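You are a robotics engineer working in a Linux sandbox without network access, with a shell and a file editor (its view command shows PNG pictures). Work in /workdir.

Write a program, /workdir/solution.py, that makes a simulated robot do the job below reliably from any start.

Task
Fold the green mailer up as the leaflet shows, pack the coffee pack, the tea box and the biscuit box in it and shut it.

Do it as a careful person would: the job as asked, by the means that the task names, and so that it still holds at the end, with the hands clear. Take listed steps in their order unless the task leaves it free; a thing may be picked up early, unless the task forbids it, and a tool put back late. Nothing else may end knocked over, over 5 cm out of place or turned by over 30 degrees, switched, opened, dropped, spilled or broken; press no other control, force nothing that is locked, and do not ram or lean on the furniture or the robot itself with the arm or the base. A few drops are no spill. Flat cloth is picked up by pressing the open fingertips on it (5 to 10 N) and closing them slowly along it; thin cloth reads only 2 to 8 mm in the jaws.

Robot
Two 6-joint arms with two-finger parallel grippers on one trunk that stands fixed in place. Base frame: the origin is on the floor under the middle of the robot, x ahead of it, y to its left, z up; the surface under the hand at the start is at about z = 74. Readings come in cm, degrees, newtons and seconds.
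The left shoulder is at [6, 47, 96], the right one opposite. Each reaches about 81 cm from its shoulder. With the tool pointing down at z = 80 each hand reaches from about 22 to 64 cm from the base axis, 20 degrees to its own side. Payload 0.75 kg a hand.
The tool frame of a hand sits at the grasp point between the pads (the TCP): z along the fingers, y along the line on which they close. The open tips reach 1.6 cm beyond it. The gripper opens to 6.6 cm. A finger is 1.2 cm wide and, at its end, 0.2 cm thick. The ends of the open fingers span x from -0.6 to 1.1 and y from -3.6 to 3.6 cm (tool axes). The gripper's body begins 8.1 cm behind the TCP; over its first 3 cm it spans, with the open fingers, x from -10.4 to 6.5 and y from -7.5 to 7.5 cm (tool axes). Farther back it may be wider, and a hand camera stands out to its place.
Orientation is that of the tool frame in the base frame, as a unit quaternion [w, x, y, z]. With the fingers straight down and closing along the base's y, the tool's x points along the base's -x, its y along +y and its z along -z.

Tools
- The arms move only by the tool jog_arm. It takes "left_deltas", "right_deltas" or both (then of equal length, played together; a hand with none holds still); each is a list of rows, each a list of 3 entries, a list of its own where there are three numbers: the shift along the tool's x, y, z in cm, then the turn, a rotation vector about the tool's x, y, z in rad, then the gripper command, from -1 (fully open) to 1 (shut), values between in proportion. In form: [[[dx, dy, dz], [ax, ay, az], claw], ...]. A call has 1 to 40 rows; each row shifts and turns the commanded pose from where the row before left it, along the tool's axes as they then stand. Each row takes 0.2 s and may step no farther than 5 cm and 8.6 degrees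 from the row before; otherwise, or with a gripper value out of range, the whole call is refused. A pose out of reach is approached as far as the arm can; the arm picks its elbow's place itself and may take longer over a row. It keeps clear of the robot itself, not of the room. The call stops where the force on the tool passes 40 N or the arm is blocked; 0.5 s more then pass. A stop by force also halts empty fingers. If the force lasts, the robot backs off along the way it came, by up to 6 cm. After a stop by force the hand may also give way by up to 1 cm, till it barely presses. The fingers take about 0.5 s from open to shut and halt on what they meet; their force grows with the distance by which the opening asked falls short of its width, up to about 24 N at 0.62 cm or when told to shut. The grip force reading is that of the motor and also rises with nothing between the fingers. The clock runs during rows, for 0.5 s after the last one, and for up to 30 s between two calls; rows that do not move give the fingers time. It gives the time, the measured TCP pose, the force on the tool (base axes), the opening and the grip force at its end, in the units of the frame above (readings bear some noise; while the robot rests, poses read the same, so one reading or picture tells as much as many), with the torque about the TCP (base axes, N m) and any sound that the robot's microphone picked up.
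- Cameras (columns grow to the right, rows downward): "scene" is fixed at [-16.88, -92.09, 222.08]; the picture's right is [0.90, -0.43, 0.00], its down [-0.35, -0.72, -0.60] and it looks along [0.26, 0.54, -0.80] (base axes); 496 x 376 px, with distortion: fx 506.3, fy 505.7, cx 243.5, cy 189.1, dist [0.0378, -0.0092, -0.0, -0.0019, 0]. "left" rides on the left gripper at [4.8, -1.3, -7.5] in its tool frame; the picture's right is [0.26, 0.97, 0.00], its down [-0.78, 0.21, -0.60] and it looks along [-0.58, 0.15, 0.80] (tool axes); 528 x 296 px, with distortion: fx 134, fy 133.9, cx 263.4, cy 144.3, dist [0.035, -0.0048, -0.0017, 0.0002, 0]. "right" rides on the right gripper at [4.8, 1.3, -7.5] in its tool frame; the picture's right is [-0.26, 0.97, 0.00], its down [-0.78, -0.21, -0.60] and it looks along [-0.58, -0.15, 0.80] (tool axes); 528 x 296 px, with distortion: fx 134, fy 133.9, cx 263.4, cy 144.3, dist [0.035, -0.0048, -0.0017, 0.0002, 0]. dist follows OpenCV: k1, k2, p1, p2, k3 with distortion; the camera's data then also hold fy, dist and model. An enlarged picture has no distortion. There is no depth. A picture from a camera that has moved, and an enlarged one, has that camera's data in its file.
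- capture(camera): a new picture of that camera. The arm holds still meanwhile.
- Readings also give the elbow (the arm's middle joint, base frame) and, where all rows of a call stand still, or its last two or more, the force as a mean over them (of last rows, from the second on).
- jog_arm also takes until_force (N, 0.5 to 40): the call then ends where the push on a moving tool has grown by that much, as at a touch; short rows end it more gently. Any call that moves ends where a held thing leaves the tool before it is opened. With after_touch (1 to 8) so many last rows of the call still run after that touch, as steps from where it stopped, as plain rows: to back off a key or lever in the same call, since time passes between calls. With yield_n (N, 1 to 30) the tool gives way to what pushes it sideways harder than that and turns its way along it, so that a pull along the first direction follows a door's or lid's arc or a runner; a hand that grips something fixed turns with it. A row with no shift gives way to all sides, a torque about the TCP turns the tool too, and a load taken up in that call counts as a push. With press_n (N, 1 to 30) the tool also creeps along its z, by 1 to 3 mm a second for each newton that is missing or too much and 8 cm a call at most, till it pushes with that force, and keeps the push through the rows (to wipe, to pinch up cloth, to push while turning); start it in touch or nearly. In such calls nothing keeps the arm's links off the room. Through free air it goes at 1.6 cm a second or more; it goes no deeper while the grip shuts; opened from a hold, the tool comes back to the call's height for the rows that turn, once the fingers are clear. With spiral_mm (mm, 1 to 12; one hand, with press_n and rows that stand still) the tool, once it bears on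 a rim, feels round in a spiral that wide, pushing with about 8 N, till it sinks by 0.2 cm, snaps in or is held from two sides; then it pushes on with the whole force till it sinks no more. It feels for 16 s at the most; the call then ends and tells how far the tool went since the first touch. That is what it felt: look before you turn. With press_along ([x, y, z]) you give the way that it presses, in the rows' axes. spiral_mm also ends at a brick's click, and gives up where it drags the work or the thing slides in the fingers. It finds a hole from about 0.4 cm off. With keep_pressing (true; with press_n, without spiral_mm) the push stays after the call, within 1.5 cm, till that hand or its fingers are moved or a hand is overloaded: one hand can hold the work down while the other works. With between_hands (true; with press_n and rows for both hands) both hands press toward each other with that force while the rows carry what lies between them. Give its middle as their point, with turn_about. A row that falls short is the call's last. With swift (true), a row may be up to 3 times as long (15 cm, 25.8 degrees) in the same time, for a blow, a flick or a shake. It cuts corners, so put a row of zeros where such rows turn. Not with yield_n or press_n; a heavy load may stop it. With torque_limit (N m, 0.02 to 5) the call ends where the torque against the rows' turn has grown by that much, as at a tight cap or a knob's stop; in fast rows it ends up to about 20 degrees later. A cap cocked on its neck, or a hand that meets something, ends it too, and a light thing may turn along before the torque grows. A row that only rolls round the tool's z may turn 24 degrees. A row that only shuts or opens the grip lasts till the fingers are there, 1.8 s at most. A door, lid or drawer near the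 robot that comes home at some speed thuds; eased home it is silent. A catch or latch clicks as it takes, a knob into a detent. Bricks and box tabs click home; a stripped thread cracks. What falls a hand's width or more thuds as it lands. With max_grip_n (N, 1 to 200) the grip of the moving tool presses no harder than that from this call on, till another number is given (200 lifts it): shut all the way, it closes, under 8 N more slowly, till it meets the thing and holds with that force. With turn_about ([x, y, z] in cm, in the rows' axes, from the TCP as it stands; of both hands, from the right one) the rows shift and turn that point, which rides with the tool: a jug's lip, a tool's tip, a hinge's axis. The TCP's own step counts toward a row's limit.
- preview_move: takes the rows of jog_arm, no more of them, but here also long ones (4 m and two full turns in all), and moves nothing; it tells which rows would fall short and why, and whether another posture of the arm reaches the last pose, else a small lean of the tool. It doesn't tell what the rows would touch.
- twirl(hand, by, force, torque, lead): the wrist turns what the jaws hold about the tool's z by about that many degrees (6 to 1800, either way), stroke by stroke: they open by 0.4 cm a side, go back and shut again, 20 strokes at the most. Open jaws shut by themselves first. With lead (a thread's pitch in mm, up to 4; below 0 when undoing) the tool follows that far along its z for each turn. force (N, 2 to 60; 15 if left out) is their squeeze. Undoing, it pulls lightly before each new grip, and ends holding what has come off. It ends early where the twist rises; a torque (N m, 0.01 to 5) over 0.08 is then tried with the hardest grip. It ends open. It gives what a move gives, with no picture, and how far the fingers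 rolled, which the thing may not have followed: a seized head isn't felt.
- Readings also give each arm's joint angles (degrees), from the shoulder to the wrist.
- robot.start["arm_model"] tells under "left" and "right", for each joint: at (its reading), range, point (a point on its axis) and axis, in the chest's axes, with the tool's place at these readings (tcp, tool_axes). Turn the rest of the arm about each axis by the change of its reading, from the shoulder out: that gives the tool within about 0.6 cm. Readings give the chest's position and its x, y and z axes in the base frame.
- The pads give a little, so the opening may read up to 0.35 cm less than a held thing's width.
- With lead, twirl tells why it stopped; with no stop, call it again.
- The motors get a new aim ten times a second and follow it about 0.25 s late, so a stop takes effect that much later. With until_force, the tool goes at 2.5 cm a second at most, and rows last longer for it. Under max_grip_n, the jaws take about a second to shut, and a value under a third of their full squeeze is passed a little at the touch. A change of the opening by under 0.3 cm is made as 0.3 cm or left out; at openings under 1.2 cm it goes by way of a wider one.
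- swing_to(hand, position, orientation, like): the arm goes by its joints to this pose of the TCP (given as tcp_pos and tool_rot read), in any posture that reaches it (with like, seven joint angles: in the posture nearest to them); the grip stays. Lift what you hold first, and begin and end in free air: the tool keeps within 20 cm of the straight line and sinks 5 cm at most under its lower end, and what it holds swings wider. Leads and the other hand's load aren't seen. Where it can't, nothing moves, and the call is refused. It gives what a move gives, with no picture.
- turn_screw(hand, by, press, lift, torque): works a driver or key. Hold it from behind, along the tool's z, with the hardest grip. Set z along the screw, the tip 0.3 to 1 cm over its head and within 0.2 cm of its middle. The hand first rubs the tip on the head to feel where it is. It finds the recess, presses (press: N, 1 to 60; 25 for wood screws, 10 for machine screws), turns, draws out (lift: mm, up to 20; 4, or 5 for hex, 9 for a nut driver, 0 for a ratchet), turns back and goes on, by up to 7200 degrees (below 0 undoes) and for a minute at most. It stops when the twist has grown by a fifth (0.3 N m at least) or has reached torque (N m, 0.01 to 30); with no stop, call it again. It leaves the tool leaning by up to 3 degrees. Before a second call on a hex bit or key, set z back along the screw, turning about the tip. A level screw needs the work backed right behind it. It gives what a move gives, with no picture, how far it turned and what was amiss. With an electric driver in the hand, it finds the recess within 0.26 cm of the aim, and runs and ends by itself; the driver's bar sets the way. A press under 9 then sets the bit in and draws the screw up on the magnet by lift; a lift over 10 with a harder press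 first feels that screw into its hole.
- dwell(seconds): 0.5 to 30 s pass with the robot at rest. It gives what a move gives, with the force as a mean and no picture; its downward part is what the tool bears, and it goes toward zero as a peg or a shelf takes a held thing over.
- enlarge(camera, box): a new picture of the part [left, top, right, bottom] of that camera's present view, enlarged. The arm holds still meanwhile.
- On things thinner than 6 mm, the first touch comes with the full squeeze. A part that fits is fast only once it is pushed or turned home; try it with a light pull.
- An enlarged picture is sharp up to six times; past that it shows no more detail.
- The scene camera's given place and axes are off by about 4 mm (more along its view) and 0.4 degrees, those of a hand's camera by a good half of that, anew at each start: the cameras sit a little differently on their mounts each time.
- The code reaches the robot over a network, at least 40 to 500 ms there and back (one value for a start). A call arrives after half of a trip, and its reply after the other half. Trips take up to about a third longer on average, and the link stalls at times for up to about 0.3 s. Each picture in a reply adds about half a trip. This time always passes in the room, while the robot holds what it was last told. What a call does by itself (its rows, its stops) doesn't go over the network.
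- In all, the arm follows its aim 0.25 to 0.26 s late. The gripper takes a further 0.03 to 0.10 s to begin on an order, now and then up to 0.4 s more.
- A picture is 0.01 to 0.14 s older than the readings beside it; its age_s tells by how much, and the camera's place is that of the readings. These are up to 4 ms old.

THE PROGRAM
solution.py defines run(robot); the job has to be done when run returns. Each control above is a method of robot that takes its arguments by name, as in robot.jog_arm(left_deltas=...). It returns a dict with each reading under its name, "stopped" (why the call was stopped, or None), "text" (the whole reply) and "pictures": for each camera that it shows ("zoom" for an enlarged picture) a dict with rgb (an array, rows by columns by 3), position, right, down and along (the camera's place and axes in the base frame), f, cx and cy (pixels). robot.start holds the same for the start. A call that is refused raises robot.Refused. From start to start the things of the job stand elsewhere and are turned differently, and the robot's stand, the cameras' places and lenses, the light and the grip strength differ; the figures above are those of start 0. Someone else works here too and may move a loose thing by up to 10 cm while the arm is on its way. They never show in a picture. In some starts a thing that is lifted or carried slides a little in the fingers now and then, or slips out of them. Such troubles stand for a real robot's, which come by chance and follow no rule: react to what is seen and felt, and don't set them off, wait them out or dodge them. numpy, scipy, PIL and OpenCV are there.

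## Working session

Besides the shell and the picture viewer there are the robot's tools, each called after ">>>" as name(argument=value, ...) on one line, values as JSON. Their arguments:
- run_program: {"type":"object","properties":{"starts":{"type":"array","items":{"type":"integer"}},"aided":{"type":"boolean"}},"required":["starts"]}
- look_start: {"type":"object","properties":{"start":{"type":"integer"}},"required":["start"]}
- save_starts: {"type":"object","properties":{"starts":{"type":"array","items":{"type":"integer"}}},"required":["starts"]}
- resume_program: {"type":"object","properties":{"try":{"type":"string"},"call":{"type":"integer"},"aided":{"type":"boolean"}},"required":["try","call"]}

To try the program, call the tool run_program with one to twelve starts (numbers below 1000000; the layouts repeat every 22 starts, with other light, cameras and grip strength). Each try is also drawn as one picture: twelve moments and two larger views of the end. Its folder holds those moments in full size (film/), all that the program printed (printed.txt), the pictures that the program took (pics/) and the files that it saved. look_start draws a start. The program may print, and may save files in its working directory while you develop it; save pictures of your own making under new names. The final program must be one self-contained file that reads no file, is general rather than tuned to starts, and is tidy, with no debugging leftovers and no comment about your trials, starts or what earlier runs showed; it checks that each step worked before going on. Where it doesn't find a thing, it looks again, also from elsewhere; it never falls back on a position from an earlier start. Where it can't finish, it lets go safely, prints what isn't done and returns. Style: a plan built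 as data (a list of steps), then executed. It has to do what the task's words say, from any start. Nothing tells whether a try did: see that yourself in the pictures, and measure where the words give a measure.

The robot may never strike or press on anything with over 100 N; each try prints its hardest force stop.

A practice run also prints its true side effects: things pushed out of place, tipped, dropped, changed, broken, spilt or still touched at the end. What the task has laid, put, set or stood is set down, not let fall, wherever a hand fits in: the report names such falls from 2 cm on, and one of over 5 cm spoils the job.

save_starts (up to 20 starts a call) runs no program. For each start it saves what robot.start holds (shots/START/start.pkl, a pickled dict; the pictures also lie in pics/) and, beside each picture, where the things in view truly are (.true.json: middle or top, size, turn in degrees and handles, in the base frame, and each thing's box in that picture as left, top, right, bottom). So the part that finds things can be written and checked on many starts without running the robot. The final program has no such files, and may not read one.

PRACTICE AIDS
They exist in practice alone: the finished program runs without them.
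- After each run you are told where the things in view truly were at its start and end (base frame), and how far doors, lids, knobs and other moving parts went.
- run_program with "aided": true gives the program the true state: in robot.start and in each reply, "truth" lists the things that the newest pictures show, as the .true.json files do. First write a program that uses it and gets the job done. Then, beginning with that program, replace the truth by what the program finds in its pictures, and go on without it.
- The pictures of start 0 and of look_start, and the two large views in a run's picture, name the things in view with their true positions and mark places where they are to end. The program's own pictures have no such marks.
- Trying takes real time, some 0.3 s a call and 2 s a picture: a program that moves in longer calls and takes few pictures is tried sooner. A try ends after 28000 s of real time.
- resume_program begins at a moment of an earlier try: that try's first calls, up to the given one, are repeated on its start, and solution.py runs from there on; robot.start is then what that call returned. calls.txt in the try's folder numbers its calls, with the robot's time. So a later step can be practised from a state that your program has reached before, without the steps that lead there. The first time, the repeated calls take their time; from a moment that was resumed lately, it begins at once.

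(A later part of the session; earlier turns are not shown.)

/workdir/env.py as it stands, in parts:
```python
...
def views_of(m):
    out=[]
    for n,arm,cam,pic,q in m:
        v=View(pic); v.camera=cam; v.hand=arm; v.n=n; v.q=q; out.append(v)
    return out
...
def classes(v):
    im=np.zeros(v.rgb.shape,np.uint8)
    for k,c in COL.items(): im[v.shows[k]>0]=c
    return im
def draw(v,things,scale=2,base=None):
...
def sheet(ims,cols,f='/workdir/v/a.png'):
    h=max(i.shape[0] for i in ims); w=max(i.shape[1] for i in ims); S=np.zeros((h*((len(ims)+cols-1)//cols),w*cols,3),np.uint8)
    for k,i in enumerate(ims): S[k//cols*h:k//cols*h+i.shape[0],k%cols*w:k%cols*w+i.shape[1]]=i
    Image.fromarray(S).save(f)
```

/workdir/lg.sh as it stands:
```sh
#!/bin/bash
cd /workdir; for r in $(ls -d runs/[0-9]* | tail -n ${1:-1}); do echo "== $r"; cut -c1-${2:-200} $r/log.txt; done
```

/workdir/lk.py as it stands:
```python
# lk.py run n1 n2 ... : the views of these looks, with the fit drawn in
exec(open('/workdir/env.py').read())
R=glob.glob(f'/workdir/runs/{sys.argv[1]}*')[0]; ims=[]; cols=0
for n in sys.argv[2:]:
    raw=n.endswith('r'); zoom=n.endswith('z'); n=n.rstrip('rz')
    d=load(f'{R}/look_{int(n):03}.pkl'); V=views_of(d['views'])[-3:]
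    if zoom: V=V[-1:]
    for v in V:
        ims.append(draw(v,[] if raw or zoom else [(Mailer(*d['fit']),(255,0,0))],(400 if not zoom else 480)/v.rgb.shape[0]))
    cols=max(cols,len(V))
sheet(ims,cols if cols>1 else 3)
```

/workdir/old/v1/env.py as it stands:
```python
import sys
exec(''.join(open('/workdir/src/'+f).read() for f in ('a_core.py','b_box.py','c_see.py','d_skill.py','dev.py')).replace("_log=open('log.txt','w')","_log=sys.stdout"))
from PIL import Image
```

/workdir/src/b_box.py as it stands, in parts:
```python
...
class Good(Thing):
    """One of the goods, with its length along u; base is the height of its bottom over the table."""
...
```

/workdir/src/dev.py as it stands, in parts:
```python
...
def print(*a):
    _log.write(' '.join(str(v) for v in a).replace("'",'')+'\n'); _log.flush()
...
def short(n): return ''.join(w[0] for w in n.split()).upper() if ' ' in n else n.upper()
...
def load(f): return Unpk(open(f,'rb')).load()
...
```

```bash
cd /workdir && ./lg.sh
```

```text
== runs/063_start5
[264] fold the right back ear in  t=582
   look #274 [42.2 -1.8 11.3]  [0.92, 0.81]  FW=89
   look #281 [42.2 -1.8 11.3]  [0.9, 0.81]  BW=82 RBE=85/(88)
   look #281 [42.2 -1.8 11.3]  [0.9, 0.81] 
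[281] fold the right front ear in  t=629
   look #288 [42.2 -1.7 11.3]  [0.92, 0.81]  RFE=92
[288] fold the left back ear in  t=658
   look #301 [ 41.9  -2.4 -11.7]  [0.93, 0.87] 
   look #308 [ 41.9  -2.5 -11.7]  [0.93, 0.85]  LBE=88
[308] fold the left front ear in  t=711
   look #315 [ 41.9  -2.5 -11.7]  [0.93, 0.84]  LFE=90
[315] curl the left side  t=739
   look #329 [ 42.   -2.6 -12.7]  [0.94, 0.83]  LOW=50/(51) LWT=42 LIW=20
[329] roll and lock the left side  t=771
   TEXT 341 [heard: click, click]
   look #346 [ 42.   -2.5 -12.7]  [0.93, 0.84]  BW=88 LOW=90/(90) LWT=89 LIW=90
[346] lean the lid back  t=809
   look #353 [ 42.   -2.6 -12.7]  [0.93, 0.87]  LID=-30/(-29)
[353] curl the right side  t=832
   look #366 [42.3 -1.7 11.3]  [0.91, 0.89] 
   look #380 [42.3 -1.5 12.3]  [0.87, 0.84]  RWT=52/(24) RIW=21
   look #380 [42.3 -1.5 12.3]  [0.87, 0.84] 
[380] roll and lock the right side  t=890
   off #392 r tip [-2.5  -9.95  5.68] d [-0.47 -0.23 -1.01] F [-0.  0.  5.] gap 0.0
   off #393 r tip [ -2.42 -10.1    5.6 ] d [-0.4  -0.37 -1.09] F [ 5.  2. 17.] gap 0.0
   look #397 [42.2 -1.6 12.3]  [0.87, 0.83]  RFE=86 RWT=90/(7)
   look #397 [42.2 -1.6 12.3]  [0.87, 0.83] 
[397] set the tray straight  t=926
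   look #403 [40.3  0.4  0.3]  [0.89, 0.85]  RIW=90/21!
   look #403 [40.3  0.4  0.3]  [0.89, 0.85]  RIW=90/21!
   look #412 [40.3  0.4 -0.7]  [0.91, 0.89, 0.88]  ROW=90/0! RWT=90/7! RIW=90/21!
[412] pack the tea box  t=949
   good #417 tea 2 [46.3 39.4 -1.5] 0.91 err [ 0.37  0.02 -1.77] 
   good #419 tea 1 [46.3 39.4  0.6] 0.92 err [0.31 0.02 0.33] 
   good #430 tea 1 in [-1.66  4.22] -23 0.86 err [ -2.11   0.44 -23.27] 
[430] pack the tea box  t=984
   good #432 tea 1 in [0.6  3.76] 1 0.96 err [ 0.14 -0.05  1.23] 
   good #434 tea 1 in [0.34 3.67] -1 0.95 err [-0.12 -0.14 -1.27] 
   good #443 tea 1 in [-1.87  4.37] -29 0.84 err [ -2.32   0.59 -28.27] 
[443] pack the tea box  t=1013
   good #445 tea 1 in [0.53 3.8 ] -1 0.96 err [ 0.08 -0.01  0.23] 
   good #447 tea 1 in [-1.73  4.62] -66 0.82 err [ -2.17   0.84 -65.07] 
   good #449 tea 1 in [0.29 3.65] -1 0.96 err [-0.17 -0.16  0.23] 
   good #451 tea 1 in [-1.88  4.62] -62 0.82 err [ -2.32   0.84 -61.27] 
   good #453 tea 1 in [0.39 3.65] 1 0.97 err [-0.07 -0.16  1.73] 
   good #455 tea 1 in [-1.56  4.43] -49 0.81 err [ -2.01   0.65 -48.27] 
   good #457 tea 1 in [0.45 3.71] -1 0.96 err [-0.01 -0.1  -0.17] 
   good #459 tea 1 in [-1.57  4.83] -73 0.82 err [ -2.01   1.05 -72.27] 
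pack the tea box: the tea box keeps moving
   look #464 [40.2  0.6 -0.7]  [0.91, 0.89, 0.89]  RWT=90/7! RIW=90/21!
[464] pack the biscuit box  t=1063
   good #469 bis 2 [ 30.5 -38.9   0.6] 0.79 err [-0.36  0.08  0.33] 
   good #471 bis 1 [ 30.5 -38.9   0.6] 0.99 err [-0.36  0.08  0.33] 
   good #482 bis 1 in [-2.29 -5.  ] 63 0.8 err [-2.95 -1.47 64.23] 
[482] pack the biscuit box  t=1096
   good #484 bis 1 in [ 0.54 -3.56] -2 1.0 err [-0.1  -0.07 -0.67] 
   good #486 bis 1 in [-2.19 -4.75] 60 0.81 err [-2.85 -1.22 61.23] 
   good #488 bis 1 in [ 0.54 -3.56] -0 0.99 err [-0.1  -0.07  0.73] 
   good #490 bis 1 in [-2.45 -4.54] 41 0.79 err [-3.1  -1.01 41.73] 
   good #492 bis 1 in [ 0.69 -3.65] -1 0.96 err [ 0.05 -0.16  0.23] 
   good #494 bis 1 in [-2.   -4.14] 28 0.8 err [-2.65 -0.62 29.13] 
   good #496 bis 1 in [ 0.89 -3.65] -1 0.96 err [ 0.25 -0.16 -0.27] 
   good #498 bis 1 in [-2.1  -4.23] 24 0.84 err [-2.75 -0.71 24.73] 
pack the biscuit box: the biscuit box keeps moving
   look #503 [40.2  0.6 -0.7]  [0.9, 0.87, 0.87]  ROW=90/-0! RWT=90/6! RIW=90/16!
[503] pack the biscuit box  t=1147
   good #506 bis 1 in [ 1.46 -3.65] -1 0.9 err [ 0.82 -0.17 -0.27] 
   good #508 bis 1 in [-1.48 -3.74] 9 0.84 err [-2.12 -0.22  9.73] 
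   good #510 bis 1 in [ 2.36 -3.69] -1 0.87 err [ 1.72 -0.22  0.23] 
   good #512 bis 1 in [-1.19 -3.64] 1 0.92 err [-1.83 -0.13  2.33] 
   good #514 bis 1 in [ 1.66 -3.7 ] 1 0.85 err [ 1.02 -0.22  1.73] 
   good #516 bis 1 in [-1.28 -3.73] 7 0.86 err [-1.92 -0.22  7.73] 
   good #518 bis 1 in [ 2.32 -3.69] -0 0.85 err [ 1.68 -0.22  0.53] 
   good #520 bis 1 in [-1.14 -3.67] 1 0.91 err [-1.78 -0.16  2.43] 
pack the biscuit box: the biscuit box keeps moving
   look #525 [40.2  0.6 -0.7]  [0.9, 0.87, 0.87]  ROW=90/-0! RWT=90/6! RIW=90/16!
[525] push the biscuit box to its wall  t=1207
   off #529 l tip [-1.06 -0.56  3.26] d [ 0.05 -1.04  1.84] F [-2. -1. 15.] gap 3.5
   off #530 l tip [-0.32 -3.33  2.89] d [ 0.8  -0.11  1.48] F [-7. 14. 12.] gap 3.5
   good #533 bis 1 None None  
   good #537 bis 3 in [ 1.5  -5.56] 1 0.85 err [0.33 0.02 1.73] 
[537] push the biscuit box to its wall  t=1227
   off #540 l tip [ 1.69 -2.33  3.26] d [ 0.16 -0.93  1.84] F [-2. -3. 13.] gap 3.5
   off #541 l tip [ 2.12 -3.24  2.79] d [ 0.6  -0.02  1.38] F [-8. 14. 11.] gap 3.5
   good #544 bis 1 None None  
   good #548 bis 3 in [ 1.9  -6.15] -1 0.87 err [ 0.33 -0.28 -0.27] 
[548] pack the coffee pack  t=1244
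   good #552 cof 2 [32.4 39.5  0. ] 0.95 err [ 0.44  0.21 -0.27] 
   good #554 cof 1 [32.4 39.5  0.6] 0.9 err [0.38 0.21 0.33] 
   off #561 l tip [ 1.11 -2.76  5.15] d [ 0.46 -0.8   3.13] F [-3.  2. 24.] gap 5.24
   off #562 l tip [ 0.89 -2.2   3.17] d [ 0.27 -0.28  1.16] F [ 1. -2. 14.] gap 5.59
   good #565 cof 1 in [ 1.35 -2.14] -2 0.8 err [ 0.03 -0.26 -0.27] TILT 7 
[565] crease the flap  t=1276
   look #574 [40.6 -1.8 -1.7]  [0.92, 0.86]  ROW=90/0! RWT=90/6!
crease the flap: the front wall is not in the jaws
   look #583 [40.5 -1.8 -1.7]  [0.89, 0.87, 0.86]  ROW=90/0! RWT=90/6! RIW=90/16!
   look #583 [40.5 -1.8 -1.7]  [0.89, 0.87, 0.86]  ROW=90/0! RWT=90/6! RIW=90/16!
[583] crease the flap  t=1308
   look #592 [40.7 -1.7 -0.7]  [0.92, 0.88]  ROW=90/0! RWT=90/6! RIW=90/16!
   look #610 [40.6 -1.9 -1.7]  [0.89, 0.86, 0.87]  LID=-25 FLAP=57 ROW=90/0! RWT=90/6! RIW=90/16!
   look #610 [40.6 -1.9 -1.7]  [0.89, 0.86, 0.87]  ROW=90/0! RWT=90/6! RIW=90/16!
[610] fold the wings in  t=1370
   look #634 [50.6  0.7 -8.7]  [0.92, 0.9, 0.83]  LID=37/(38) LW=86 LWT=90/95 LIW=90/84 RW=52 ROW=90/0! RWT=90/6! RIW=90/16!
[634] fold the wings in  t=1454
   route #634 left 3 5.4 1.4 3.3 [ 61.  41. 117.  52. -71. -18.]
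   STOP 642 stopped in row 26 (left hand): the held thing left the tool; the commanded pose 
   look #661 [51.   0.8 -6.7]  [0.91, 0.91, 0.82]  LIW=90/85 ROW=90/0! RWT=90/7! RIW=90/16!
[661] fold the wings in  t=1555
   route #661 left 3 5.4 1.4 3.2 [ 62.  42. 115.  55. -72. -19.]
   look #686 [50.4  0.7 -6.7]  [0.95, 0.91, 0.82]  LIW=90/85 RBE=90/84 ROW=90/0! RWT=90/7! RIW=90/17!
[686] fold the wings in  t=1653
   route #686 left 3 5.4 1.3 2.1 [ 63.  44. 115.  56. -74. -18.]
   STOP 694 stopped in row 30 (left hand): the held thing left the tool; the commanded pose 
   look #713 [51.1  0.6 -5.7]  [0.91, 0.91, 0.82]  RBE=90/84 ROW=90/0! RWT=90/7! RIW=90/17!
UNDONE fold the wings in
calls 716 pics 123 real 945 cpu 62
```

```bash
cd /workdir && python3 lk.py 063 329r 380r 397r
```

```text
(no output)
```

View /workdir/v/a.png

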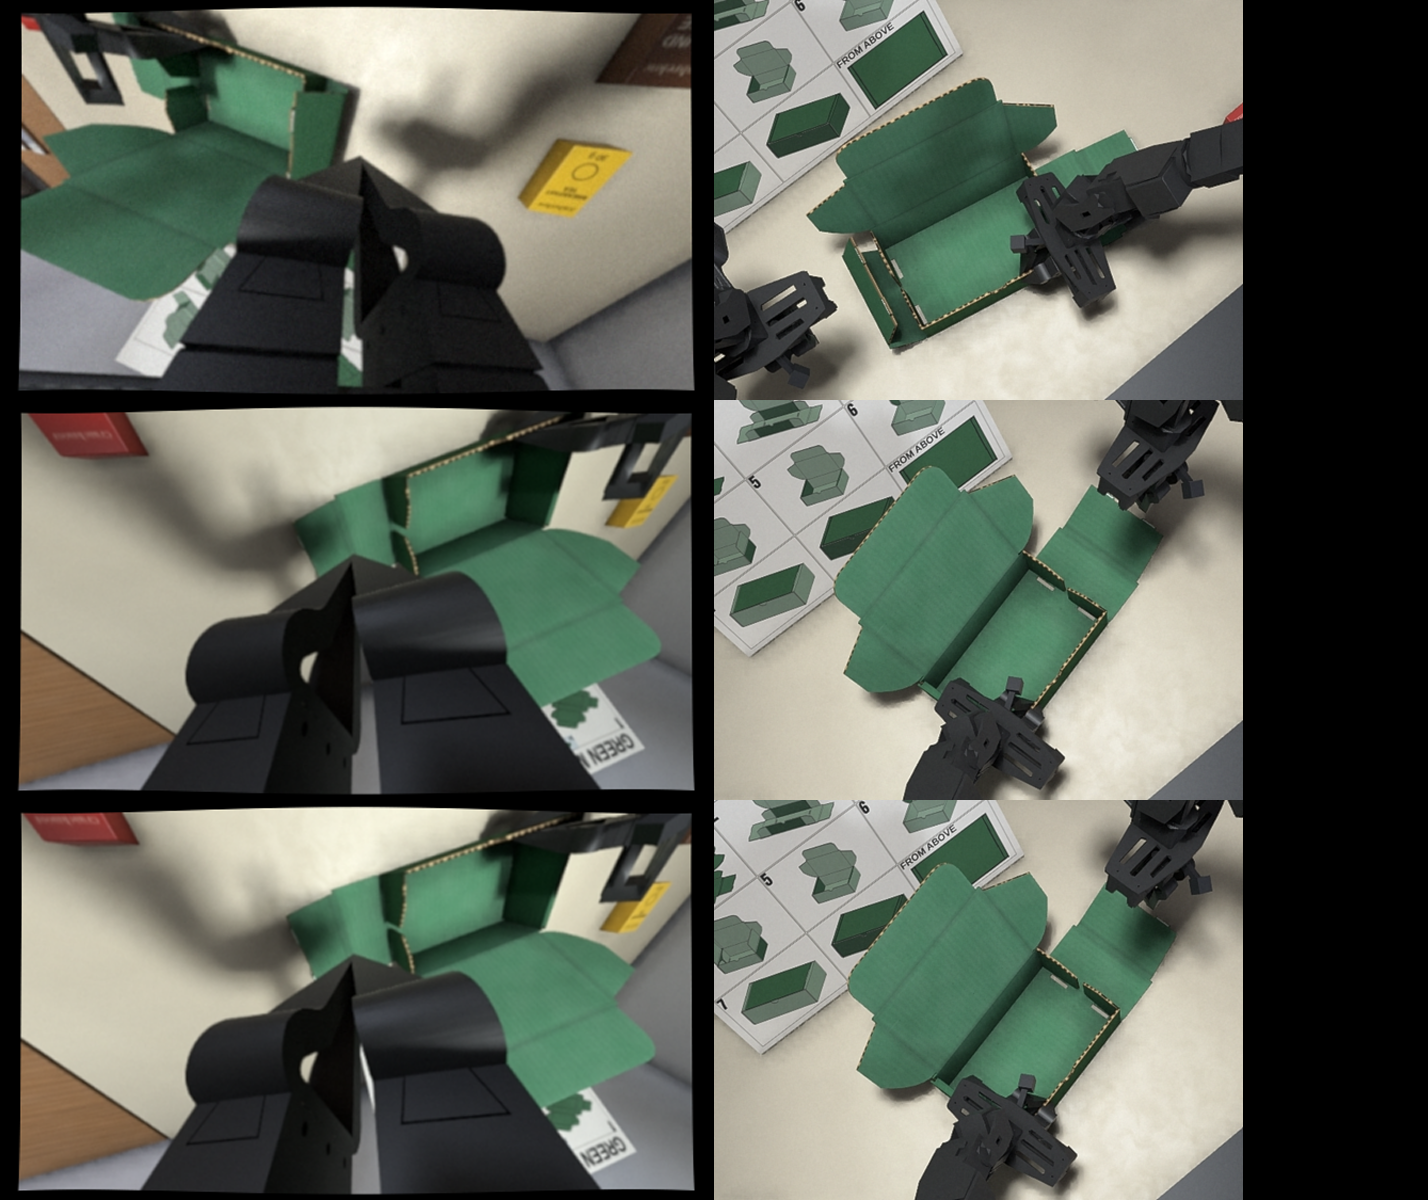

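```bash
cd /workdir && cat > gd.py <<'E'
exec(open('/workdir/env.py').read())
R=glob.glob(f'/workdir/runs/{sys.argv[1]}*')[0]; ims=[]
for n in sys.argv[2:]:
    d=load(glob.glob(f'{R}/good_{int(n):03}_*.pkl')[0])
    for v in views_of(d['views'])[:1]:
        G=[(Good(d['name'],d['truth'],0.3*(abs(d['truth'][1])<12)),(0,0,255))] if d['truth'] is not None else []
        ims+=[draw(v,G,1.5)[:330,100:700],draw(v,G,1.5,classes(v))[:330,100:700]]
sheet(ims,2)
E
python3 gd.py 063 430 432 447 533
```

```text
(no output)
```

View /workdir/v/a.png

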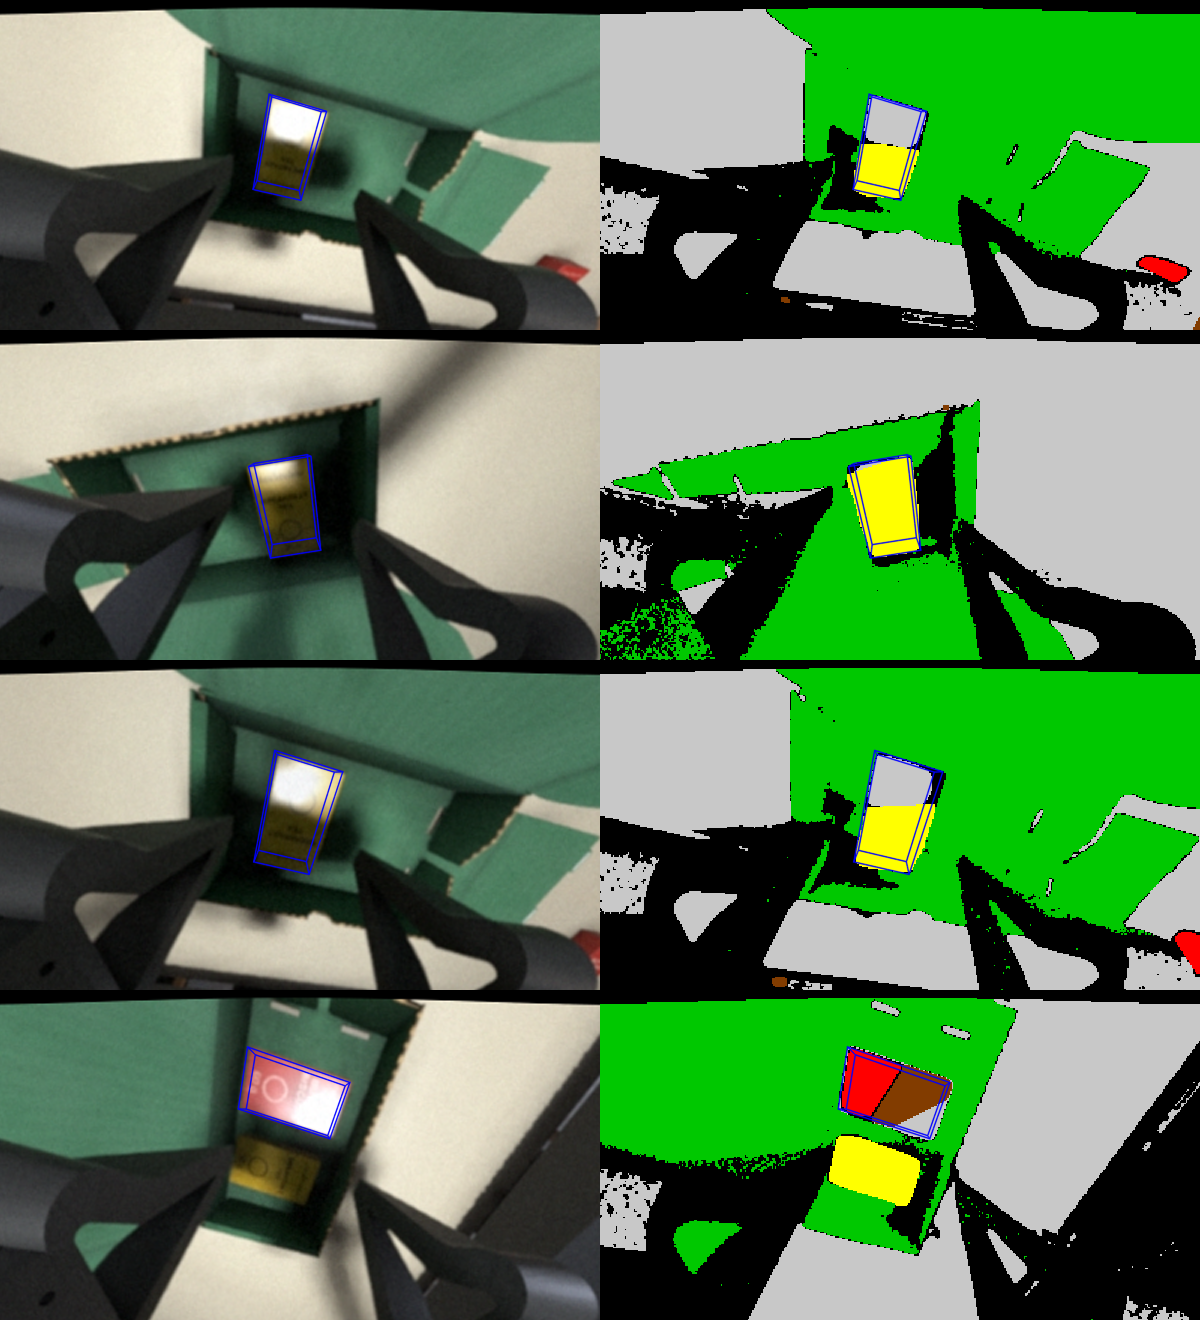

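```bash
cd /workdir && python3 - <<'E'
exec(open('/workdir/env.py').read())
for n in range(0,20,4):
    for f in sorted(glob.glob(f'shots/{n}/pics/*.true.json')):
        T=json.load(open(f))['things']; print(n,f[-16:-10],len(T),sum('now' in t for t in T),end=' | ')
    print()
for f in sorted(glob.glob('runs/063*/look_*.pkl'))[:14]:
    d=load(f); print(f[-7:-4],sorted(short(x) for x in d['truth'][2] if x))
for n in range(20):
    p=pickle.load(open(f'shots/{n}/start.pkl','rb'))['pictures']['scene']; print(n,np.round(p['position']),end=' ')
ims=[pickle.load(open(f'shots/{n}/start.pkl','rb'))['pictures']['scene']['rgb'] for n in (0,1,2,3,4,6,7,8,9)]
sheet([np.uint8(i) for i in ims],3)
E
```

```text
Traceback (most recent call last):
  File "<stdin>", line 4, in <module>
TypeError: print() got an unexpected keyword argument 'end'
```

```bash
cd /workdir && echo "from builtins import print" >> env.py && python3 - <<'E'
exec(open('/workdir/env.py').read())
for n in range(0,20,4):
    for f in sorted(glob.glob(f'shots/{n}/pics/*.true.json')):
        T=json.load(open(f))['things']; print(n,f[-16:-10],len(T),sum('now' in t for t in T),end=' | ')
    print()
for f in sorted(glob.glob('runs/063*/look_*.pkl'))[:12]:
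    d=load(f); print(f[-7:-4],*sorted(short(x) for x in d['truth'][2] if x))
for n in range(20):
    p=pickle.load(open(f'shots/{n}/start.pkl','rb'))['pictures']['scene']; print(n,np.round(p['position']),end=' ')
ims=[pickle.load(open(f'shots/{n}/start.pkl','rb'))['pictures']['scene']['rgb'] for n in (0,1,2,3,4,6,7,8,9)]
sheet([np.uint8(i) for i in ims],3)
E
```

```text
0 0_left 16 11 | 0 _right 16 11 | 0 _scene 16 11 | 
4 0_left 16 10 | 4 _right 16 10 | 4 _scene 16 10 | 
8 0_left 16 11 | 8 _right 16 11 | 8 _scene 16 11 | 
12 0_left 16 11 | 12 _right 16 11 | 12 _scene 16 11 | 
16 0_left 16 11 | 16 _right 16 11 | 16 _scene 16 11 | 
274 BW FW LBE LFE LID LIW LOW LW LWT RFE RW
281 BW FW LBE LFE LID LIW LOW LW LWT RFE RW
288 BW FW LBE LFE LID LIW LOW LW LWT RFE RW
301 BW FW LFE LID LW RBE RFE RIW ROW RW RWT
308 BW FW LBE LFE LID LW RBE RFE ROW RW RWT
315 BW FW LBE LFE LID LW RBE RFE ROW RW RWT
329 BW FW LFE LID LIW LW LWT RBE RFE ROW RWT
346 BW FW LFE LID LIW LW LWT RBE RFE ROW RWT
353 BW FW LFE LIW LOW LW LWT RBE RFE ROW RWT
366 BW FW LBE LFE LID LIW LOW LWT RBE RFE RW
380 BW FW LBE LFE LID LIW LOW LWT RFE RIW RW
397 BW FW LBE LFE LID LIW LOW LWT RFE RIW RW
0 [-17. -92. 222.] 1 [ 28. -75. 147.] 2 [-29. -55. 190.] 3 [ 17. -47. 165.] 4 [ 13. -68. 156.] 5 [ 14.   6. 182.] 6 [ -38. -126.  172.] 7 [ 18. -78. 135.] 8 [-32. -64. 184.] 9 [-11. -57. 196.] 10 [ 22.   5. 177.] 11 [ 21. -70. 144.] 12 [-20. -62. 187.] 13 [-15. -60. 195.] 14 [-38. -77. 217.] 15 [ 20. -69. 149.] 16 [ 24. -62. 152.] 17 [ 17. -79. 142.] 18 [ 13. -76. 141.] 19 [-33. -74. 222.] 
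```

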